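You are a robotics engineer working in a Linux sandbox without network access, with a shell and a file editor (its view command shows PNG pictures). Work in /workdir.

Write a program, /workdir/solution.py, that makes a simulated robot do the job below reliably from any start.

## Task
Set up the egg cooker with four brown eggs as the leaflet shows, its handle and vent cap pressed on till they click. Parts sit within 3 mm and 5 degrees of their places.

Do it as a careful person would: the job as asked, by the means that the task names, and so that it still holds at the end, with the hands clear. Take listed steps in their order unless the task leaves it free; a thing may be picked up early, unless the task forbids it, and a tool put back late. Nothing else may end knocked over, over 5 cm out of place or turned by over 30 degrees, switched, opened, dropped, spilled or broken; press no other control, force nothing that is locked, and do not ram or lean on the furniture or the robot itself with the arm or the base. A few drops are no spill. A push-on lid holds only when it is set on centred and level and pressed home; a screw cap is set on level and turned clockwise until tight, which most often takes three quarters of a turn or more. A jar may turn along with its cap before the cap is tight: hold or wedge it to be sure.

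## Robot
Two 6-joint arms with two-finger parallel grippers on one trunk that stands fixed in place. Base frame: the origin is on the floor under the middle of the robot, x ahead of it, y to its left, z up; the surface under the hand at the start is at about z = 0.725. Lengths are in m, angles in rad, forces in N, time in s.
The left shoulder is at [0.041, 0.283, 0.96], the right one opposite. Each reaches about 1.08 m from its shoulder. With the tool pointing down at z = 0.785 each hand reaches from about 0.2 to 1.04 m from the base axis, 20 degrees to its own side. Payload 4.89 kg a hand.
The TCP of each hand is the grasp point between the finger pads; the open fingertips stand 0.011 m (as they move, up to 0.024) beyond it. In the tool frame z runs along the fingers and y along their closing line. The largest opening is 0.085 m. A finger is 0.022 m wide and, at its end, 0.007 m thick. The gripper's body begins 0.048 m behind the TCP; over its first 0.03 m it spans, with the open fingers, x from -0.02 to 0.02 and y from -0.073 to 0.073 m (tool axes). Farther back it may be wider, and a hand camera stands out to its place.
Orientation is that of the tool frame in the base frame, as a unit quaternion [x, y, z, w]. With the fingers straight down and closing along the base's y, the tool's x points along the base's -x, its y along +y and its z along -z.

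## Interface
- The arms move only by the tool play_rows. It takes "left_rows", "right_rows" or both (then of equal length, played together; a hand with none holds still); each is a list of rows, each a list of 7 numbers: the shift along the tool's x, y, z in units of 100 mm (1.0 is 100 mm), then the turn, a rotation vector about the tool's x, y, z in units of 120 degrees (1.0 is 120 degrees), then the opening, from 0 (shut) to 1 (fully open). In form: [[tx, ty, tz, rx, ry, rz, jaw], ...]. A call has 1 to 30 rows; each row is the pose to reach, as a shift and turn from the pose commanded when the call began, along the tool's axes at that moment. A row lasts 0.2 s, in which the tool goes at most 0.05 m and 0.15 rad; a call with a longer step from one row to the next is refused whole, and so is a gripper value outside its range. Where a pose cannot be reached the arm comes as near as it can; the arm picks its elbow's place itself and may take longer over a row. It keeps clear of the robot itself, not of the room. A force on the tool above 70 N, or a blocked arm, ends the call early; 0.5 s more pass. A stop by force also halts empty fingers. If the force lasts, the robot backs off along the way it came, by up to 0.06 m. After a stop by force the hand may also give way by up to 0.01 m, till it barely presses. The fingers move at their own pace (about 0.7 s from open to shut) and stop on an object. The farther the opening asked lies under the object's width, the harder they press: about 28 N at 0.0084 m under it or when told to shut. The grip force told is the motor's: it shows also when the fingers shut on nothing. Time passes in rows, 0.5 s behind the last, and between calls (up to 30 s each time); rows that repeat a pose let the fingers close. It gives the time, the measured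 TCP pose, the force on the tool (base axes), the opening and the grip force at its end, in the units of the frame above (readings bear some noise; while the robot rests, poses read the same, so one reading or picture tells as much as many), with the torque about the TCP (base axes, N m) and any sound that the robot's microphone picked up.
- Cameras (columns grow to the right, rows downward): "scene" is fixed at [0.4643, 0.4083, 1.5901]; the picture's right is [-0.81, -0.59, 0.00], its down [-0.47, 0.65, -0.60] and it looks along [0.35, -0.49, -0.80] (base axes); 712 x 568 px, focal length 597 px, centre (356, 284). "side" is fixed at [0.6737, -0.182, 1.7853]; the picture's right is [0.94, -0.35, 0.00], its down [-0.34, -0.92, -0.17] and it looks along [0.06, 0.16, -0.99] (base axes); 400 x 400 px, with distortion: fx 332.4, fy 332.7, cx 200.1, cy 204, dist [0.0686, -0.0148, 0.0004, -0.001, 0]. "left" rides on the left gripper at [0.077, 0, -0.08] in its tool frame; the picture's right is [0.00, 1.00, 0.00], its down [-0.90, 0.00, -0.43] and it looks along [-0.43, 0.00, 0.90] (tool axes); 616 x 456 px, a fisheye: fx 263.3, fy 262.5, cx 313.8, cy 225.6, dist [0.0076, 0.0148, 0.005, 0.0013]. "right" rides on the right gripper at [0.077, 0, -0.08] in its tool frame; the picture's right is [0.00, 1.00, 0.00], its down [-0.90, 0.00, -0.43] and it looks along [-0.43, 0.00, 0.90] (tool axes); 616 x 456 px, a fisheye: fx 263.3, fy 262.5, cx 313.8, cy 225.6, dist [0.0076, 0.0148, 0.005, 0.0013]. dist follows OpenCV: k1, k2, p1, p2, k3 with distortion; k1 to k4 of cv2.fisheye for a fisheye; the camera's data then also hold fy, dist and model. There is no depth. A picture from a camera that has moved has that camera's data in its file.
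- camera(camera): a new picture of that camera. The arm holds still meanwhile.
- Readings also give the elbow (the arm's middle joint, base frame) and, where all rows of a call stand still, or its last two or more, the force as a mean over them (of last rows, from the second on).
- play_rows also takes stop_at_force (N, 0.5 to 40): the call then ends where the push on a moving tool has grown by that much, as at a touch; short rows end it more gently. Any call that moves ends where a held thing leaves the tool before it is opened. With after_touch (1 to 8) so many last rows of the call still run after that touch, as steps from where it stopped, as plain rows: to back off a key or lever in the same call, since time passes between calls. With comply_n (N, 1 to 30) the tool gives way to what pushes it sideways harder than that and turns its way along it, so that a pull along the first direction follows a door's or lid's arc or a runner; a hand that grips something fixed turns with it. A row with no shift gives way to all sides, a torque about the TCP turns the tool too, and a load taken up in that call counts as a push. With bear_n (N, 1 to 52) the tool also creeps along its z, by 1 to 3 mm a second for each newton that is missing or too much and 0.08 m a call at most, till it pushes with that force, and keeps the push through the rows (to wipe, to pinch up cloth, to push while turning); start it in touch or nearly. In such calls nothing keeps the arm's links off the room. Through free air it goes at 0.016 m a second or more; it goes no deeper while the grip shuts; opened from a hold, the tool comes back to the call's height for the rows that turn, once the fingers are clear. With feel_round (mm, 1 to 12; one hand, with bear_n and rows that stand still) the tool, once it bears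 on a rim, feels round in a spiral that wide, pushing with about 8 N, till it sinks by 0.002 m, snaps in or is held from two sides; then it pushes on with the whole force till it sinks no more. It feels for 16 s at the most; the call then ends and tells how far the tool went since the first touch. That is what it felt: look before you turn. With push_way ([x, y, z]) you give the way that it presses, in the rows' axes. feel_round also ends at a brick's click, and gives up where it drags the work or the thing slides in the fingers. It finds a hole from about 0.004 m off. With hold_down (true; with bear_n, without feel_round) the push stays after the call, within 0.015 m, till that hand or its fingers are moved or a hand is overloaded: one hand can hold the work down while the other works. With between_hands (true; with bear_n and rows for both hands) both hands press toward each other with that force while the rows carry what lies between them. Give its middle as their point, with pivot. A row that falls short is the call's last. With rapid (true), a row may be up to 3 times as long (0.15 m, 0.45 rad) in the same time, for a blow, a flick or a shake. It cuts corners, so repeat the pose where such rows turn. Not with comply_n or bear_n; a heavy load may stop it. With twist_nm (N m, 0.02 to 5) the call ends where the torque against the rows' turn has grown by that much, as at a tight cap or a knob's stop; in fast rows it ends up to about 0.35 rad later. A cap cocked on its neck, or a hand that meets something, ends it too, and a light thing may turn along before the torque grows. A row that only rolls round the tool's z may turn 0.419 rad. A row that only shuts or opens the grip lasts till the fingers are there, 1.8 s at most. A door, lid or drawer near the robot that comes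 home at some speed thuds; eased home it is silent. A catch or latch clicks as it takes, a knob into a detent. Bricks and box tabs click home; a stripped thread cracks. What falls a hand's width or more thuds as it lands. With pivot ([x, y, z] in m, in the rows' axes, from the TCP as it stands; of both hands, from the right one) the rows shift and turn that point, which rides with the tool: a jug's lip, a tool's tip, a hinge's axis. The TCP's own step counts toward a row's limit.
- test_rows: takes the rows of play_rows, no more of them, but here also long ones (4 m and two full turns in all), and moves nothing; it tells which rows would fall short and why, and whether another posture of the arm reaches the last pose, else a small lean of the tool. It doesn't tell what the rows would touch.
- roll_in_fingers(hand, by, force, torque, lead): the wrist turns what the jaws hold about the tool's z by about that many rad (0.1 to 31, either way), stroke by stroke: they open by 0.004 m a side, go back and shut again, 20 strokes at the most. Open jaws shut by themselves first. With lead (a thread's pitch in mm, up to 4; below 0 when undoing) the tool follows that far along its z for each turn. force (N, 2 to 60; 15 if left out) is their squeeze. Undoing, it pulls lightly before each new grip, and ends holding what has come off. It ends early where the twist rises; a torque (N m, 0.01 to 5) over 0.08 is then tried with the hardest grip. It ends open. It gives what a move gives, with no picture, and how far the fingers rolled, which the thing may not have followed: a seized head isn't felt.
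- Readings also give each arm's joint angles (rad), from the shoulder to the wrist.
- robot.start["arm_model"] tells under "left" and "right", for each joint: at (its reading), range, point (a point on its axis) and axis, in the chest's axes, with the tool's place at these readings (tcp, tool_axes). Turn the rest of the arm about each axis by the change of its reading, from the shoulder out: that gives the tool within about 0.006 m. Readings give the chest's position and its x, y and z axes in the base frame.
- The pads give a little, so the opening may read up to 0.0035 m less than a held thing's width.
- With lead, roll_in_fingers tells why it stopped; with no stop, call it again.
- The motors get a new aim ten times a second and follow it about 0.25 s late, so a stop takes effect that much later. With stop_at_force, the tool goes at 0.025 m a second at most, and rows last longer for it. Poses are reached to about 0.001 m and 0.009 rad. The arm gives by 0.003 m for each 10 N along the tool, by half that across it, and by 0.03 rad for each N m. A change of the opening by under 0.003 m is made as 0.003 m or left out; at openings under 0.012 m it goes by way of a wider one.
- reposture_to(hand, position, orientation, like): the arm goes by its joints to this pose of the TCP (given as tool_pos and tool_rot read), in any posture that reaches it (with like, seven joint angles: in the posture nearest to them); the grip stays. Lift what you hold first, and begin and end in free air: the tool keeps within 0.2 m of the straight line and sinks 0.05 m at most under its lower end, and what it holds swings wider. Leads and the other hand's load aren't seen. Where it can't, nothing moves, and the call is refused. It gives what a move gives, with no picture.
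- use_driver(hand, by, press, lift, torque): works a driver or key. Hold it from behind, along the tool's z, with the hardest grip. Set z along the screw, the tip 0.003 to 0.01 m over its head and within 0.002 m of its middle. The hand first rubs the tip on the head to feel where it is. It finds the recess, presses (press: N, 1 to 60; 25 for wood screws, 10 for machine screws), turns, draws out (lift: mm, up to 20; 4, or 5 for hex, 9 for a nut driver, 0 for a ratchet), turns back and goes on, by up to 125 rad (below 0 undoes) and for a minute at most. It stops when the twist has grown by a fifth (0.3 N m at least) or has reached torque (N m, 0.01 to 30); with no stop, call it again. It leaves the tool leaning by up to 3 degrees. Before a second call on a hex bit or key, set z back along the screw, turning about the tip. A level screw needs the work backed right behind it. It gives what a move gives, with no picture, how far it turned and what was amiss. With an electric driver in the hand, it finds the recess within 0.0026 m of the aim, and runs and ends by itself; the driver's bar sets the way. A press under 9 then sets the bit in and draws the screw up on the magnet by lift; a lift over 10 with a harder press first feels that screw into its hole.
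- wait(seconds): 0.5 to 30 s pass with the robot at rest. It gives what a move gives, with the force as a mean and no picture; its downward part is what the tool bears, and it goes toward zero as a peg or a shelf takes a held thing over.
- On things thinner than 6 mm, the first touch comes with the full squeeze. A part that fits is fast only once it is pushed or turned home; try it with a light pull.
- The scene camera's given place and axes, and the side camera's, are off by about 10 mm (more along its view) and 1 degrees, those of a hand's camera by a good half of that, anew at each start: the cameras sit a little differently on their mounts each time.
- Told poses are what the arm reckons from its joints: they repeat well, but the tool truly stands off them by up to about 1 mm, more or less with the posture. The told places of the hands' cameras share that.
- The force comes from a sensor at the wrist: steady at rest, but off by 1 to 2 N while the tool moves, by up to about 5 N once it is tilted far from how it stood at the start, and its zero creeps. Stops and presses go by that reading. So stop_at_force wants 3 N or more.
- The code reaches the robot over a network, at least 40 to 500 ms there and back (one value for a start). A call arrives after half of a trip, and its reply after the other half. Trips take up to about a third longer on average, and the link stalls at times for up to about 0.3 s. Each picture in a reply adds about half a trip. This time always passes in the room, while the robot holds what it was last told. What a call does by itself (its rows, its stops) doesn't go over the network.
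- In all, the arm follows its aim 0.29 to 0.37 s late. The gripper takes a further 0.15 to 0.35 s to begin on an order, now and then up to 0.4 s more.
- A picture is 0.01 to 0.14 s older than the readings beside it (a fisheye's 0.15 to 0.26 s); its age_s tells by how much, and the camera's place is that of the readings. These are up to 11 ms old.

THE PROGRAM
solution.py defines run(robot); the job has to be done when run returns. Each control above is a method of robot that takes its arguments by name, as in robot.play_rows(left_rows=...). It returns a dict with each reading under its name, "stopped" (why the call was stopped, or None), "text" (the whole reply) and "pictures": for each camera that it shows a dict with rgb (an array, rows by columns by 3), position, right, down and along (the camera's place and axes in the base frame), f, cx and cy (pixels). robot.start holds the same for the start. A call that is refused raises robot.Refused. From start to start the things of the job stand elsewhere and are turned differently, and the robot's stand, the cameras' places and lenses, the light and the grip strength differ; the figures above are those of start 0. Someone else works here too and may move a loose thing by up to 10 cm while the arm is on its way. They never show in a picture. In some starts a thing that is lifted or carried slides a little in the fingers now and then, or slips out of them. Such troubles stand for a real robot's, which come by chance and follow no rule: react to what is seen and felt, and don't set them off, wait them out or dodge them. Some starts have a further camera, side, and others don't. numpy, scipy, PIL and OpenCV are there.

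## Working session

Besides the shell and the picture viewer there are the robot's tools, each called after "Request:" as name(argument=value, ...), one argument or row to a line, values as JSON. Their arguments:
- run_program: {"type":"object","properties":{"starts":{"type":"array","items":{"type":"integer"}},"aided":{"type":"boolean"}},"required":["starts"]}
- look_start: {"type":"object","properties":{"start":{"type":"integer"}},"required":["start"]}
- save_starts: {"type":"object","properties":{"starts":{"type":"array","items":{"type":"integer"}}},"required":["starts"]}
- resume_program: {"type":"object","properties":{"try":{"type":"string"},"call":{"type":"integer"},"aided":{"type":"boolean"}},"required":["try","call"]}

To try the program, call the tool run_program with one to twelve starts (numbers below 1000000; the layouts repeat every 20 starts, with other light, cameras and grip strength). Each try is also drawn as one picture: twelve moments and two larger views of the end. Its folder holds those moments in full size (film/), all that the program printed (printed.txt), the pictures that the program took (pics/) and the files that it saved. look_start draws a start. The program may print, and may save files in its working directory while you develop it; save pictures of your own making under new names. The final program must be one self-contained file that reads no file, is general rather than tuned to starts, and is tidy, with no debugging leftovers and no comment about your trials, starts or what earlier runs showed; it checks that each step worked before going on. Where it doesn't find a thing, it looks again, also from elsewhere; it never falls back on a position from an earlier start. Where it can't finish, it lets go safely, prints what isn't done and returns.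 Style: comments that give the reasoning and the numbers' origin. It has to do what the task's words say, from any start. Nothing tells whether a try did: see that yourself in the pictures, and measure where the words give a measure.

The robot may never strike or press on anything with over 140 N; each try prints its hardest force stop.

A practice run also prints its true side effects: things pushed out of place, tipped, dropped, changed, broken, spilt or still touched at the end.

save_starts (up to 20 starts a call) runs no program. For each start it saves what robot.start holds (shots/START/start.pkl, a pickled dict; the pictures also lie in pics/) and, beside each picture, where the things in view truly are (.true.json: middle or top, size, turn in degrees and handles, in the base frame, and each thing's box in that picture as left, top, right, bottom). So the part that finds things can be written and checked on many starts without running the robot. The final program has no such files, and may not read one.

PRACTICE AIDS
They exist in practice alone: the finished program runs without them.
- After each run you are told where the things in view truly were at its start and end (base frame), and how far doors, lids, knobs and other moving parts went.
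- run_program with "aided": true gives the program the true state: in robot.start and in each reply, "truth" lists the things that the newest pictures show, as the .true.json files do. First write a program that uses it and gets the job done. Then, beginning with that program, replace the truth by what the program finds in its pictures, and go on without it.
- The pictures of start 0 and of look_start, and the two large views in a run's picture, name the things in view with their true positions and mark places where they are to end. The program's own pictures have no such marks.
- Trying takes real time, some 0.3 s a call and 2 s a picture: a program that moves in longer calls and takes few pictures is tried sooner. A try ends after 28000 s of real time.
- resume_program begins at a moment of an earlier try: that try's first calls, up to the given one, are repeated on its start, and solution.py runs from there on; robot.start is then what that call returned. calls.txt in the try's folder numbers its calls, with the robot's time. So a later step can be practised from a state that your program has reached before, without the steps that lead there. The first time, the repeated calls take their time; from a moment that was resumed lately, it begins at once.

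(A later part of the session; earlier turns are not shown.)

```bash
cd /workdir && ls && wc -l src/*.py && cat mk.sh && cat src/a_view.py
```

```text
ba.py
cal1.py
cal2.py
dev.py
e1.py
e2.py
e3.py
e4.py
e5.py
ed.py
eggerr.py
ex1.py
ex2.py
ex3.py
ex4.py
ex5.py
exhead.py
kin.py
lib0.py
mk.sh
mont.py
o1.txt
o2.txt
pics
pp.sh
rect.py
rep.sh
rr.sh
runs
rz.py
shapes.py
shots
show.py
slides.py
slips.py
solution.py
src
src_016
start0
t1.py
t10.py
t11.py
t12.py
t13.py
t14.py
t15.py
t16.py
t17.py
t18.py
t19.py
t2.py
t20.py
t21.py
t22.py
t23.py
t24.py
t25.py
t26.py
t27.py
t28.py
t29.py
t3.py
t30.py
t31.py
t32.py
t33.py
t4.py
t5.py
t6.py
t7.py
t8.py
t9.py
touches.py
v
vw.py
yaws.py
zdev.py
zdrop.py
zinj.py
zleaf.py
  297 src/a_view.py
  237 src/b_shape.py
  160 src/c_hand.py
  794 src/d_job.py
 1488 total
#!/bin/bash
cat src/[a-e]_*.py $@ > solution.py && python3 -c "import ast;ast.parse(open('solution.py').read())" && wc -l solution.py
from dataclasses import dataclass, replace
from itertools import product

import cv2
import numpy as np
from scipy import ndimage
from scipy.optimize import least_squares
from scipy.spatial.transform import Rotation

MM = 1e-3
DEG = np.pi / 180
UP = np.array([0.0, 0.0, 1.0])


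# ---------------------------------------------------------------- geometry

def unit(v):
    return v / np.maximum(np.linalg.norm(v, axis=-1, keepdims=True), 1e-12)


def turn(rotvec):
    return Rotation.from_rotvec(rotvec).as_matrix()


def heading(azimuth):
    return np.array([np.cos(azimuth), np.sin(azimuth), 0.0])


def wrap(angle, period=2 * np.pi):
    return (angle + period / 2) % period - period / 2


def swing(a, b):
    """The shortest turn that takes direction a to direction b."""
    normal = np.cross(a, b)
    return turn(unit(normal) * np.arctan2(np.linalg.norm(normal), a @ b))


def bearing(v):
    return float(np.arctan2(v[1], v[0]))


def apart(p, q):
    """Distance of two points as seen from above."""
    return float(np.hypot(p[0] - q[0], p[1] - q[1]))


class Pose:
    """Place and turn of a frame. A part's frame has its origin at the foot of its axis."""

    def __init__(self, p, R=np.eye(3)):
        self.p, self.R = np.array(p, float), np.array(R, float)

    def __call__(self, points):
        return np.asarray(points) @ self.R.T + self.p

    def __matmul__(self, other):
        return Pose(self(other.p), self.R @ other.R)

    def inverse(self):
        return Pose(-self.p @ self.R, self.R.T)

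    def at(self, height):
        return self.p + height * self.axis

    def shifted(self, shift):
        return Pose(self.p + shift, self.R)

    def moved(self, step, pivot):
        """Shifted by step[:3] and turned by the rotation vector step[3:] about pivot."""
        R = turn(step[3:])
        return Pose(pivot + R @ (self.p - pivot) + step[:3], R @ self.R)

    @property
    def axis(self):
        return self.R[:, 2]

    @property
    def tilt(self):
        return float(np.arccos(np.clip(self.R[2, 2], -1, 1)))

    @property
    def yaw(self):
        return bearing(self.R[:, 0])


# ---------------------------------------------------------------- pictures

def camera_axes(picture):
    """The camera's told axes as the columns of a proper rotation."""
    told = np.array([picture['right'], picture['down'], picture['along']], float)
    return Rotation.from_matrix(told.T).as_matrix()


def finger_reach(gap):
    """How far the fingertips stand beyond the TCP at an opening (measured by touching the table)."""
    return np.interp(gap / MM, [0, 17, 32, 43, 52, 65, 85], [24, 24, 23.3, 22, 20.7, 17.7, 11]) * MM


def sample(image, uv):
    """Bilinear lookup of an image at an array of pixel places."""
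    flat = uv.reshape(-1, 2).astype(np.float32)
    width = 4096  # cv2.remap takes no more than 32767 rows or columns
    grid = np.zeros((-(-len(flat) // width) * width, 2), np.float32)
    grid[:len(flat)] = flat
    out = cv2.remap(image, grid.reshape(-1, width, 2), None, cv2.INTER_LINEAR, borderMode=cv2.BORDER_REPLICATE)
    return out.reshape(len(grid), -1)[:len(flat)].reshape(uv.shape[:-1] + image.shape[2:])


class View:
    """A picture of a hand's fisheye camera, with the pose and opening that the tool had."""

    def __init__(self, picture, tool, mount, gap, calibrated=True):
        self.picture, self.tool, self.gap, self.calibrated = picture, tool, gap, calibrated
        self.camera = tool @ mount
        # In logarithms a step across an edge hardly depends on exposure or colour cast;
        # the 16 keeps the grain of dark places from blowing up.
        self.log = np.log(cv2.GaussianBlur(picture['rgb'].astype(np.float32), (0, 0), 0.6) + 16)

    def project(self, points, camera=None):
        camera, pic = camera or self.camera, self.picture
        q = (points - camera.p) @ camera.R
        radius = np.maximum(np.hypot(q[..., 0], q[..., 1]), 1e-12)
        angle = np.arctan2(radius, q[..., 2])
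        k, a2 = pic['dist'], angle * angle
        scale = angle * (1 + a2 * (k[0] + a2 * (k[1] + a2 * (k[2] + a2 * k[3])))) / radius
        return np.stack([pic['cx'] + pic['f'] * q[..., 0] * scale, pic['cy'] + pic['fy'] * q[..., 1] * scale], -1)

    def in_frame(self, uv):
        """True where a pixel lies inside the picture and inside the fisheye's image circle."""
        rows, columns = self.log.shape[:2]
        off_centre = np.hypot(uv[..., 0] - self.picture['cx'], uv[..., 1] - self.picture['cy'])
        return (uv[..., 1] > 4) & (uv[..., 1] < rows - 5) & (off_centre < columns / 2 - 14)

    def behind_gripper(self, points):
        """True where the line of sight to a point passes through the fingers or the gripper's body."""
        to_tool = self.tool.inverse()
        eye = to_tool(self.camera.p)
        ray = to_tool(points) - eye
        ray = np.where(np.abs(ray) < 1e-9, 1e-9, ray)
        half, tip = self.gap / 2, finger_reach(self.gap)
        # Boxes round pad, finger and body: sizes from the task's text, with 1 to 2 mm to spare.
        boxes = [((-0.0125, half - 0.001, tip - 0.045), (0.0125, half + 0.012, tip + 0.001)),
                 ((-0.020, half - 0.003, tip - 0.075), (0.020, half + 0.022, tip - 0.030)),
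                 ((-0.022, half, tip - 0.090), (0.022, 0.075, tip - 0.050)),
                 ((-0.022, 0.0, -0.15), (0.022, 0.075, -0.046))]
        hidden = np.zeros(ray.shape[:-1], bool)
        for low, high in boxes:
            for mirror in (np.array([1, 1, 1]), np.array([1, -1, 1])):
                a, b = (low * mirror - eye) / ray, (high * mirror - eye) / ray
                enter, leave = np.minimum(a, b).max(-1), np.maximum(a, b).min(-1)
                hidden |= (enter < leave) & (enter < 1) & (leave > 0)
        return hidden

    def sees(self, points):
        return self.in_frame(self.project(points)) & ~self.behind_gripper(points)

    def clear_map(self, every):
        """1 at every so-manieth pixel that shows the room rather than the gripper or the black border."""
        pic = self.picture
        v, u = np.mgrid[:self.log.shape[0]:every, :self.log.shape[1]:every]
        x, y = (u - pic['cx']) / pic['f'], (v - pic['cy']) / pic['fy']
        angle = np.hypot(x, y)  # near enough for a mask: the distortion is under 3 %
        rays = np.stack([x * np.sinc(angle / np.pi), y * np.sinc(angle / np.pi), np.cos(angle)], -1)
        return cv2.erode(self.sees(self.camera(rays)).astype(np.float32), np.ones((3, 3)))


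# ---------------------------------------------------------------- dots

# The rack's plate has four rows of dark steam holes, the cap's top a ring of twelve; measured in pictures.
DOT_HEIGHT = 4.3 * MM
DOTS = np.array([r * MM * heading(k * np.pi / 2) + DOT_HEIGHT * UP for k in range(4) for r in (20, 44, 54, 64)])
VENT_RING, VENT_HEIGHT = 7 * MM, 24.4 * MM


def greenness(log):
    return log[..., 1] - 0.8 * log[..., 0] - 0.2 * log[..., 2]


def dark_spots(view, plane, half, radius):
    """Round dark spots of that radius on green, within a square of a plane, as complex numbers in that plane."""
    pitch = radius / 4.4
    ticks = np.arange(-half, half, pitch)
    grid = plane(np.stack([*np.meshgrid(ticks, ticks), np.zeros((len(ticks),) * 2)], -1))
    flat = sample(view.log, view.project(grid))
    green = np.ascontiguousarray(flat[..., 1])
    # Difference of Gaussians matched to the spots' radius of 4.4 cells.
    dark = cv2.GaussianBlur(green, (0, 0), 4.5) - cv2.GaussianBlur(green, (0, 0), 2.5)
    peaks = (dark == ndimage.maximum_filter(dark, 9)) & (dark > 0.035)
    peaks &= cv2.GaussianBlur(greenness(flat), (0, 0), 7) > 0.08
    peaks[:2] = peaks[-2:] = peaks[:, :2] = peaks[:, -2:] = False
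    spots = []
    for row, column in zip(*np.nonzero(peaks)):
        d = dark[row - 2:row + 3:2, column - 2:column + 3:2].astype(float)
        mixed = (d[0, 0] + d[2, 2] - d[0, 2] - d[2, 0]) / 4
        curve = np.array([[d[1, 0] + d[1, 2] - 2 * d[1, 1], mixed], [mixed, d[0, 1] + d[2, 1] - 2 * d[1, 1]]])
        sharp, blunt = np.linalg.eigvalsh(curve)
        if blunt < sharp / 2.2 < 0 and view.sees(grid[row, column]):
            dx, dy = -np.linalg.solve(curve, [d[1, 2] - d[1, 0], d[2, 1] - d[0, 1]]) * pitch
            spots.append(complex(ticks[column] + dx, ticks[row] + dy))
    return np.array(spots)


def match_dots(view, guess, reach, least):
    """Finds the rack's dots with its middle within reach of guess.

    Gives the rack's rough pose, the matched model dots and their pixels, or None if under `least` match.
    """
    plane = Pose(guess.at(DOT_HEIGHT), guess.R)
    spots = dark_spots(view, plane, reach + 0.075, 2.2 * MM)
    if len(spots) < least:
        return None
    model = DOTS[:, 0] + 1j * DOTS[:, 1]
    # Trial placings spot = a * dot + b: the guess itself, and any two spots taken as neighbours in a row.
    trials = [(1 + 0j, 0j)]
    for s in spots:
        for t in spots:
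            for inner, outer in ((44, 64), (44, 54), (54, 64), (20, 44)):
                a = (t - s) / ((outer - inner) * MM)
                if 0.86 < abs(a) < 1.16:
                    a *= 1j ** -round(np.angle(a) / (np.pi / 2))
                    trials.append((a, s - (t - s) * inner / (outer - inner)))
    best = None
    for a, b in trials:
        for tolerance in (4 * MM, 3 * MM, 2 * MM):
            distance = np.abs((a * model + b)[:, None] - spots)
            hit = distance.min(1) < tolerance
            found = spots[distance.argmin(1)[hit]]
            if hit.sum() < 3:
                break
            a, b = np.polyfit(model[hit], found, 1)
        else:
            score = hit.sum() - np.abs(a * model[hit] + b - found).mean() / MM
            if hit.sum() >= least and abs(b) < reach and 0.86 < abs(a) < 1.16 and (best is None or score > best[0]):
                best = score, a, b, hit, found
    if best is None:
        return None
    _, a, b, hit, found = best
    pixels = view.project(plane(np.stack([found.real, found.imag, 0 * found.real], -1)))
    return guess @ Pose([b.real, b.imag, 0], turn(UP * np.angle(a))), DOTS[hit], pixels


def match_vents(view, guess):
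    """Like match_dots, for the ring of twelve vents on the cap's top; guess has to be good to about 2 mm."""
    plane = Pose(guess.at(VENT_HEIGHT), guess.R)
    spots = dark_spots(view, plane, 2 * VENT_RING, 0.9 * MM)
    middle = 0j
    for tolerance in (3 * MM, 1.2 * MM):
        spots = spots[np.abs(np.abs(spots - middle) - VENT_RING) < tolerance]
        if len(spots) < 8:
            return None
        circle = np.linalg.lstsq(np.c_[2 * spots.real, 2 * spots.imag, np.ones(len(spots))], np.abs(spots) ** 2, rcond=None)
        middle = complex(*circle[0][:2])
    phase = np.angle(np.sum((spots - middle) ** 12)) / 12
    angles = np.round((np.angle(spots - middle) - phase) / (np.pi / 6)) * np.pi / 6 + phase
    vents = np.array([VENT_RING * heading(angle) + VENT_HEIGHT * UP for angle in angles])
    pixels = view.project(plane(np.stack([spots.real, spots.imag, 0 * spots.real], -1)))
    return guess @ Pose([middle.real, middle.imag, 0]), vents, pixels


def fit_dots(view, match, spread):
    """A part's pose from matched dots; spread holds the prior's six deviations (shifts, then turns)."""
    if match is None:
        return None
    rough, dots, pixels = match
    pivot = rough.at(dots[0, 2])

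    def misfit(x):
        pose = rough.moved(x * spread, pivot)
        return np.r_[(view.project(pose(dots)) - pixels).ravel() / 0.25, x]  # 0.25 px: noise of a dot's middle

    x = least_squares(misfit, np.zeros(6), loss='soft_l1').x
    return rough.moved(x * spread, pivot) if np.median(np.abs(misfit(x)[:-6])) < 3 else None


def calibrate(views, mount, rack):
    """The camera's true mount, from views of the resting rack that were taken with different turns of the hand.

    Turning the hand about its axis doesn't tell the camera's height; that follows from the rack's known height.
    Gives the mount and the rack's pose, or None if the views don't agree (as when the rack was moved meanwhile).
    """
    matches = [match_dots(view, rack, 0.04, 8) for view in views]
    if any(match is None for match in matches):
        return None
    spread = np.r_[[6 * MM] * 3, [0.7 * DEG] * 3, 0.05, 0.05, 0.2 * MM, 0.1 * DEG, 0.1 * DEG, 0.3]

    def unpack(x):
        return mount.moved((x * spread)[:6], mount.p), rack.moved((x * spread)[6:], rack.p)

    def misfit(x):
        trial_mount, trial_rack = unpack(x)
        errors = [view.project(trial_rack(dots), view.tool @ trial_mount) - pixels
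                  for view, (_, dots, pixels) in zip(views, matches)]
        return np.r_[np.concatenate(errors).ravel() / 0.3, x]

    x = least_squares(misfit, np.zeros(12), loss='soft_l1').x
    return unpack(x) if np.percentile(np.abs(misfit(x)[:-12]), 80) < 4 else None
```

```bash
cd /workdir && cat src/b_shape.py
```

```text
# ---------------------------------------------------------------- outlines of round parts

# Weights on the step of log(R, G, B) from just outside an outline to just inside it.
LIGHTER, DARKER = np.full(3, 1 / 3), np.full(3, -1 / 3)
GREENER, BROWNER = np.array([-1.6, 2.0, -0.4]), np.array([1.5, -1.0, -0.5])


class Piece:
    """A convex piece of a round part, from its profile: (radius, height) in mm. One pair makes a circle."""

    def __init__(self, profile, tints=(), weight=1.0):
        self.profile = np.array(profile, float) * MM
        self.tints, self.weight = np.reshape(tints, (-1, 3)), weight
        angles = np.arange(96) * 2 * np.pi / 96
        self.surface = np.concatenate([np.c_[r * np.cos(angles), r * np.sin(angles), np.full(96, z)]
                                       for r, z in self.profile])

    def outline(self, eye, spacing):
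        """Points, `spacing` rad apart as seen from eye, on the piece's outline, and its direction there."""
        ahead = unit(self.surface.mean(0) - eye)
        across = unit(np.cross(ahead, np.eye(3)[np.argmin(np.abs(ahead))]))
        q = (self.surface - eye) @ np.array([across, np.cross(ahead, across), ahead]).T
        flat = (q[:, :2] / np.maximum(q[:, 2:], 1e-3)).astype(np.float32)
        hull = cv2.convexHull(flat, returnPoints=False)[:, 0]
        ring = self.surface[np.r_[hull, hull[0]]]
        length = np.r_[0, np.cumsum(np.linalg.norm(np.diff(unit(ring - eye), axis=0), axis=1))]
        count = int(np.clip(length[-1] / spacing, 12, 240))

        def along(offset):
            s = (np.arange(count) + offset) % count * length[-1] / count
            return np.stack([np.interp(s, length, ring[:, k]) for k in range(3)], -1)

        points = along(0)
        ray, chord = unit(points - eye), unit(along(0.3) - eye) - unit(along(-0.3) - eye)
        return points, unit(np.cross(chord, ray))


class Shape:
    """A round part: the pieces whose outlines show, and the solid (radius, height in mm) that hides things."""

    def __init__(self, name, pieces, solid, faint, opaque=True):
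        self.name, self.pieces, self.opaque = name, pieces, opaque
        self.faint = faint  # a step in log colour that counts as half an edge
        solid = np.array(solid, float) * MM
        self.height, self.radius = solid[:, 1].max(), solid[:, 0].max()
        self.levels = np.linspace(solid[0, 1], self.height, 1 + int(self.height / MM))
        self.radii = np.interp(self.levels, solid[:, 1], solid[:, 0])

    def hides(self, pose, eye, points, margin):
        """True where the line of sight passes through the part, taken as a stack of discs grown by margin."""
        to_part = pose.inverse()
        eye = to_part(eye)
        ray = to_part(points) - eye
        share = (self.levels - eye[2]) / np.where(np.abs(ray[:, 2:]) < 1e-9, 1e-9, ray[:, 2:])
        radius = np.hypot(eye[0] + share * ray[:, :1], eye[1] + share * ray[:, 1:2])
        return ((radius < self.radii + margin) & (share > 0) & (share < 0.99)).any(1)

    def distance(self, pose, points):
        """How far each point is from the part."""
        q = pose.inverse()(points)
        outside = np.maximum(np.hypot(q[:, :1], q[:, 1:2]) - self.radii, 0)
        return np.hypot(outside, q[:, 2:] - self.levels).min(1)

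    def extent(self, pose, direction):
        """How far each disc of the stack reaches along a direction, counted from the base frame's origin."""
        along = pose.axis @ direction
        return pose.p @ direction + self.levels * along + self.radii * np.sqrt(max(1 - along ** 2, 0))

    def outline(self, view, pose, spacing):
        """The outline that view would show: points, outward directions, and each point's piece."""
        eye = pose.inverse()(view.camera.p)
        parts = [piece.outline(eye, spacing / view.picture['f']) for piece in self.pieces]
        points = pose(np.concatenate([part[0] for part in parts]))
        outward = np.concatenate([part[1] for part in parts]) @ pose.R.T
        index = np.concatenate([np.full(len(part[0]), k) for k, part in enumerate(parts)])
        return points, outward, index

    def contrast(self, step, index, plain):
        """How much a step in log colour (inside less outside) looks like this part's edge.

        A step of the wrong tint counts `plain` times its size, as the background can be anything.
        """
        size = np.linalg.norm(step, axis=-1) / np.sqrt(3)
        for k, piece in enumerate(self.pieces):
            if len(piece.tints):
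                mine = index == k
                size[mine] = np.maximum((step[mine] @ piece.tints.T).max(-1), plain * size[mine])
        return size


# The profiles were fitted to calibrated pictures of the parts; the overall sizes agree to about 0.2 mm.
_WALL = [(81.7, 9), (85.4, 50), (85.4, 61), (84.6, 64)]
BASE = Shape('base', [Piece(_WALL, LIGHTER), Piece([(55.7, 40.2)])], _WALL, 0.08, opaque=False)
BASE_RIM = Shape('base', [Piece(_WALL, LIGHTER)], _WALL, 0.08, opaque=False)  # the rack covers the heating plate

_ALONG = -np.cos(np.linspace(0.04, np.pi - 0.04, 40))  # from the pointed end (-1) to the blunt end (1)
_SHELL = np.c_[np.sqrt(1 - _ALONG ** 2) * np.polyval([-1.85, -0.3, 2.66, 21.21], _ALONG), 28.58 * (1 + _ALONG)]
EGG = Shape('egg', [Piece(_SHELL, BROWNER)], _SHELL, 0.06)

_PIN = [(3, 0), (4.2, 1.5), (4.2, 10.4)]
_COLLAR = [(6.9, 10.5), (6.9, 12), (4.45, 18.3)]
_KNOB = [(4.5, 51.3), (9.46, 55.1), (9.46, 65.5), (7.6, 68)]
_CREAM = (BROWNER, LIGHTER)  # in the shade it is only browner than the board; against wood it is only lighter
HANDLE = Shape('handle', [Piece(_PIN, _CREAM, 0.6), Piece(_COLLAR, _CREAM), Piece([(4.45, 12), (4.45, 56)], _CREAM),
                          Piece(_KNOB, _CREAM), Piece([(7.6, 68)], LIGHTER)], _PIN + _COLLAR + _KNOB, 0.04)

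# The lid is clear, so both faces of its 2 mm wall make an edge.
_DOME = [(79.8, 0), (79.1, 45), (78.2, 52), (77, 58), (74.6, 64.6), (71.2, 70.5), (67.1, 75.5), (60.2, 81.8),
         (52, 86.5), (42, 89.4), (30, 90.6)]
_INSIDE = [(77.8, 0), (77.1, 45), (76.2, 51.7), (75.1, 57.5), (72.8, 63.8), (69.6, 69.4), (65.7, 74.1), (59, 80.2),
           (51.2, 84.7), (41.6, 87.4), (29.8, 88.6)]
_NECK = [(12.5, 90.7), (12.5, 105.6)]
LID = Shape('lid', [Piece(_DOME), Piece(_INSIDE, (), 0.6), Piece(_NECK, (), 2), Piece([(8.1, 105.6)], DARKER, 2)],
            _DOME + _NECK, 0.03, opaque=False)

_STEM, _HEAD = [(5.5, 0), (5.5, 9.9)], [(16, 10.3), (16, 20.8), (13.1, 24)]
CAP = Shape('cap', [Piece(_HEAD, GREENER), Piece([(13.1, 24)], LIGHTER, 0.4), Piece(_STEM)], _STEM + _HEAD, 0.05)

# The rack is found by its dots; its outline serves to spot it from afar and to tell what it hides.
RACK = Shape('rack', [Piece([(72, 0), (72, 4)], GREENER)], [(72, 0), (72, 4), (67, 4.1), (67, 24)], 0.08, opaque=False)
# One of the rack's cups, placed by the foot of the egg in it: it hides the egg's lower end.
CUP = Shape('cup', [], [(12.5, -1.4), (21.5, 18.6)], 0)


@dataclass
class Fit:
    """A part's pose, and how well the pictures bear it out."""
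    pose: Pose
    seen: float = 0.0  # the share of its outline that is in sight
    support: float = 0.0  # the share of that which lies within 1 px of an edge
    closeness: float = 0.0  # the like, but graded by the miss: it tells which of two postures fits better


def edge_normals(view, points, outward):
    uv = view.project(points)
    along = view.project(points + 1e-4 * np.cross(outward, unit(points - view.camera.p))) - uv
    normal = unit(along[..., ::-1] * [1, -1])
    return uv, normal * np.sign(np.sum(normal * (view.project(points + 1e-4 * outward) - uv), -1, keepdims=True))


def find_edges(view, shape, pose, window, others):
    """For each visible point of the outline, the best edge across it within about `window` pixels."""
    points, outward, index = shape.outline(view, pose, 3)
    eye = view.camera.p
    keep = view.sees(points + 0.5 * MM * outward)
    if shape.opaque:
        keep &= ~shape.hides(pose, eye, points, -0.6 * MM)
    for other, other_pose in others:
        keep &= ~other.hides(other_pose, eye, points, 1.5 * MM)
    points, outward, index, seen = points[keep], outward[keep], index[keep], keep.mean()
    if len(points) < 8:
        return None
    uv, normal = edge_normals(view, points, outward)
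    offsets = np.arange(-np.ceil(2 * window) - 2, np.ceil(2 * window) + 2.1, 0.5)
    line = uv[:, None] + offsets[:, None] * normal[:, None]
    sideways = (normal[:, ::-1] * [1, -1])[:, None]
    colour = np.mean([np.exp(sample(view.log, line + k * sideways)) for k in (-1.5, 0, 1.5)], 0)
    offsets, inside, outside = offsets[2:-2], colour[:, :-4], colour[:, 4:]
    strength = shape.contrast(np.log(inside / outside), index, 0.25)
    # An edge is placed where the colour itself changes fastest: its logarithm would lean to the dark side.
    slope = np.linalg.norm(inside - outside, axis=-1)
    crest = (slope[:, 1:-1] >= slope[:, :-2]) & (slope[:, 1:-1] > slope[:, 2:])
    merit = (strength / (strength + shape.faint))[:, 1:-1] * crest
    best = np.argmax(merit * np.exp(-0.5 * (offsets[1:-1] / window) ** 2), 1)
    rows = np.arange(len(best))
    a, b, c = (slope[rows, best + k] for k in range(3))
    miss = offsets[best + 1] + 0.25 * np.clip((c - a) / np.maximum(2 * b - a - c, 1e-6), -1, 1)
    slopes = np.stack([np.sum((view.project(points + 1e-4 * e) - uv) * normal, -1) for e in np.eye(3)], -1) / 1e-4
    return points, slopes, miss, merit[rows, best], index, seen


def fit_outline(views, shape, guess, spread, pivot_height=0.0, others=(), axes=np.eye(3), windows=(5, 3, 2, 1.2, 1)):
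    """Moves a part from guess till its outline lies on the pictures' edges.

    spread holds the prior's deviations: three shifts and three turns along `axes`, about the point at
    pivot_height. `others` are (shape, pose) pairs that may hide the part.
    """
    pivot, x = guess.at(pivot_height), np.zeros(6)
    basis = np.kron(np.eye(2), axes) * spread
    weights = np.array([piece.weight for piece in shape.pieces])
    for window in np.repeat(windows, 2):
        step = basis @ x
        found = [find_edges(view, shape, guess.moved(step, pivot), window, others) for view in views]
        found = [edges for edges in found if edges is not None]
        if not found:
            return Fit(guess)
        points, slopes, miss, merit, index = (np.concatenate([edges[k] for edges in found]) for k in range(5))
        J = np.c_[slopes, np.cross(points - pivot - step[:3], slopes)] @ basis
        dx = np.zeros(6)
        for _ in range(5):
            # Neighbouring points err together, so each counts as if it were good to 1 px only.
            w = weights[index] * merit ** 2 / (1 + ((miss - J @ dx) / (0.5 * window)) ** 2) ** 2
            dx = np.linalg.solve(J.T @ (w[:, None] * J) + np.eye(6), J.T @ (w * miss) - x)
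        x = x + dx
    on_edge, miss = np.clip(2 * merit, 0, 1), np.abs(miss - J @ dx)
    return Fit(guess.moved(basis @ x, pivot), np.mean([edges[5] for edges in found]),
               np.average(on_edge * (miss < 1), weights=weights[index]),
               np.average(on_edge / (1 + (miss / 0.5) ** 2), weights=weights[index]))


def scan(view, shape, guess, half, count):
    """The `count` likeliest places of a part within half (x, y) of guess, at its height and turn; best first."""
    soft = cv2.GaussianBlur(view.log, (0, 0), 1.2)
    # Scaled to the step that an edge of that blur makes, from outside to inside along +u and +v.
    across, down = (cv2.Sobel(soft, -1, *order, scale=-0.4) for order in ((1, 0), (0, 1)))
    weights = np.array([piece.weight for piece in shape.pieces])
    clear = view.clear_map(4)
    # The outline changes little within a block, so it is worked out once for each.
    pitch, cells = 2 * MM, 15
    ticks = (np.arange(cells) - cells // 2) * pitch
    shifts = np.stack([*np.meshgrid(ticks, ticks, indexing='ij'), np.zeros((cells, cells))], -1)
    blocks = [np.arange(-n, n + 1) * cells * pitch for n in np.ceil(np.array(half) / (cells * pitch) - 0.5)]
    score = np.zeros((len(blocks[0]), cells, len(blocks[1]), cells))
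    for i, x in enumerate(blocks[0]):
        for j, y in enumerate(blocks[1]):
            pose = guess.shifted([x, y, 0])
            if not view.in_frame(view.project(pose.at(shape.height / 2))):
                continue
            points, outward, index = shape.outline(view, pose, 3 if shape.radius < 0.03 else 7)
            if shape.opaque:
                keep = ~shape.hides(pose, view.camera.p, points, -0.6 * MM)
                points, outward, index = points[keep], outward[keep], index[keep]
            normal = edge_normals(view, points, outward)[1][:, None, None]
            uv = view.project(points[:, None, None] + shifts)
            du, dv = sample(across, uv), sample(down, uv)
            right_way = shape.contrast(du * normal[..., :1] + dv * normal[..., 1:], index, 0.1)
            crosswise = shape.contrast(dv * normal[..., :1] - du * normal[..., 1:], index, 0.1)
            # Grain and print have edges every way; only those that run along the outline count.
            merit = (right_way - crosswise) / (right_way + crosswise + shape.faint)
            score[i, :, j] = np.average(merit * sample(clear, uv / 4), 0, weights[index])
    score = score.reshape(len(blocks[0]) * cells, -1)
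    rows, columns = np.nonzero(score == ndimage.maximum_filter(score, 9))
    order = np.argsort(-score[rows, columns])[:count]
    corner = np.array([blocks[0][0], blocks[1][0], 0]) + shifts[0, 0]
    return [(guess.shifted(corner + np.array([rows[k], columns[k], 0]) * pitch), score[rows[k], columns[k]]) for k in order]
```

```bash
cd /workdir && cat src/c_hand.py
```

```text
# ---------------------------------------------------------------- hands

class Setback(Exception):
    """An attempt went wrong. The step starts again by looking at how things stand."""


class Unfinished(Exception):
    """The job can't be taken further."""


def pointing_down(yaw=0.0, lean=0.0):
    """Tool turn with the fingers down; the camera is on the side opposite `yaw`, and lean swings the fingers that way."""
    return turn(UP * yaw) @ turn([0, -lean, 0]) @ np.diag([-1.0, 1, -1])


def tool_yaw(R):
    return wrap(bearing(R[:, 1]) - np.pi / 2)


def hand_spheres(tool, opening):
    """Middles and radii of spheres that enclose fingers, gripper, camera and wrist."""
    half, tip = opening / 2 / MM, finger_reach(opening) / MM
    spheres = [(0, side * y, z, r) for side in (1, -1) for y, z, r in
               ((half + 3, tip - 9, 10), (half + 6, tip - 28, 13), (half + 19, tip - 48, 15), (45, -66, 26))]
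    spheres = np.array(spheres + [(77, 0, -80, 22), (0, 0, -85, 42), (0, 0, -145, 50), (0, 0, -215, 75)]) * MM
    return tool(spheres[:, :3]), spheres[:, 3]


@dataclass
class Load:
    """What a hand holds."""
    part: 'Part'
    held: Pose  # in the tool frame
    gap: float
    home: Pose  # where it was taken from

    @property
    def lean(self):
        """The lean that the hand needs to stand the part upright; pi if the fingers hold it by its ends."""
        x, y, z = self.held.axis
        return float(np.arctan2(-x, -z)) if abs(y) < 0.4 else np.pi


class Hand:
    """One arm with its gripper and camera, commanded in poses of the base frame."""

    FULL_OPENING = 85 * MM

    def __init__(self, robot, side):
        self.robot, self.side = robot, side
        self.read(robot.start)
        self.aim, self.opening, self.load = self.tool, self.FULL_OPENING, None
        picture = robot.start['pictures'][side]
        self.told_mount = self.mount = self.tool.inverse() @ Pose(picture['position'], camera_axes(picture))
        self.calibrated = self.clicked = False
        chest = Pose(robot.start['chest position'], np.array(robot.start['chest axes']).T)
        self.shoulder = chest(robot.start['arm_model'][side]['point'][0])

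    def read(self, reply):
        side = self.side
        self.tool = Pose(reply[side + '_tool_pos'], Rotation.from_quat(reply[side + '_tool_rot']).as_matrix())
        self.gap, self.force = reply[side + '_finger_gap'], np.array(reply[side + '_ft_force'])

    def call(self, control, **arguments):
        """One call of the robot. A click may come with any reply, so each is listened to."""
        reply = control(**arguments)
        heard = ' '.join(line for line in reply['text'].splitlines() if line.startswith('heard'))
        self.clicked = (self.clicked or 'snap' in heard or 'click' in heard) and 'pop' not in heard
        return reply

    @property
    def yaw(self):
        return tool_yaw(self.aim.R)

    @property
    def carried(self):
        """The held part's pose in the base frame."""
        return self.tool @ self.load.held

    def within_reach(self, point, radius=0.87):
        """The point, drawn in towards the shoulder if need be. Fingers down, the arm reaches 0.885 m at z = 0.97."""
        shrink = min(1.0, radius / apart(point, self.shoulder))
        return np.r_[self.shoulder[:2] + (np.array(point[:2]) - self.shoulder[:2]) * shrink, point[2]]

    def rows_to(self, goal, step):
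        """Rows along the straight way from the commanded pose to goal, within the limits of 50 mm and 0.15 rad."""
        way = self.aim.inverse() @ goal
        twist = Rotation.from_matrix(way.R).as_rotvec()
        count = int(np.ceil(max(1e-6, np.linalg.norm(way.p) / step, np.linalg.norm(twist) / 0.14)))
        whole = np.r_[way.p / 0.1, twist / (120 * DEG)]
        return [[*map(float, whole * k / count), min(self.opening / self.FULL_OPENING, 1.0)] for k in range(1, count + 1)]

    def halfway(self, goal):
        """The wrist can't turn through the back, so a big turn goes by way of this upright pose."""
        return Pose(self.aim.p, pointing_down((self.yaw + tool_yaw(goal.R)) / 2))

    def can_reach(self, *goals):
        rows = [self.rows_to(goal, 4.0)[-1] for goal in (self.halfway(goals[0]), *goals)]
        return 'every row is in reach' in self.robot.test_rows(**{self.side + '_rows': rows})['text']

    def play(self, rows, **options):
        """Plays rows and keeps track of the commanded pose. True if the call was stopped early."""
        reply = self.call(self.robot.play_rows, **{self.side + '_rows': rows}, **options)
        self.read(reply)
        last = np.array(rows[-1])
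        self.aim = self.aim @ Pose(last[:3] * 0.1, turn(last[3:6] * 120 * DEG))
        stopped = bool(reply['stopped'])
        # After a stop, a press or a pose out of reach, the robot goes on from where it is. Otherwise the
        # reading is the commanded pose give or take 0.5 mm, and taking in a third of the difference ends any drift.
        error = np.r_[self.tool.p - self.aim.p, Rotation.from_matrix(self.tool.R @ self.aim.R.T).as_rotvec()]
        lost_track = stopped or 'bear_n' in options or np.linalg.norm(error[:3]) > 3 * MM
        self.aim = self.aim.moved(error * (1 if lost_track else 1 / 3), self.aim.p)
        if self.load and ('left the tool' in reply['text'] or self.gap < self.load.gap - 2.8 * MM):
            name, self.load = self.load.part.name, None
            raise Setback(f'the {name} slipped out of the fingers')
        return stopped

    def move(self, point=None, R=None, opening=None, step=0.04, guard=None):
        """Goes straight to a pose and lets the arm settle. With a guard (N), True if a touch ended the move."""
        goal = Pose(self.aim.p if point is None else point, self.aim.R if R is None else R)
        if abs(tool_yaw(goal.R) - self.yaw) > 2:
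            self.move(R=self.halfway(goal).R)
        self.opening = self.opening if opening is None else opening
        options = {'stop_at_force': guard} if guard else {}
        while True:
            rows = self.rows_to(goal, step)
            # One more row at the goal: the arm lags by 0.37 s, and a picture may be 0.26 s old.
            if self.play((rows + rows[-1:])[:30], **options):
                if guard:
                    return True
                raise Setback('the hand met something on its way')
            if len(rows) < 30:
                return False

    def rise(self, height, **options):
        if height > self.aim.p[2] + MM:
            self.move([*self.aim.p[:2], height], **options)

    def press(self, force):
        """Bears straight down with a force, then rests where the tool got to."""
        self.play(self.rows_to(self.aim, 1.0) * 5, bear_n=force, push_way=[*map(float, -UP @ self.aim.R)])
        # The commanded pose is left half a millimetre too deep for each newton of the push.
        rest, self.aim = self.aim, self.aim.shifted(-0.5 * MM * force * UP)
        self.move(rest.p)

    def set_fingers(self, opening):
        self.opening = opening
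        self.play(self.rows_to(self.aim, 1.0))

    def let_go(self, opening):
        self.load = None
        self.set_fingers(opening)

    def look(self):
        picture = self.call(self.robot.camera, camera=self.side)['pictures'][self.side]
        # The camera's axes are told with one more digit than the tool's quaternion.
        tool = Pose(self.tool.p, camera_axes(picture) @ self.told_mount.R.T)
        return View(picture, tool, self.mount, self.gap, self.calibrated)
```

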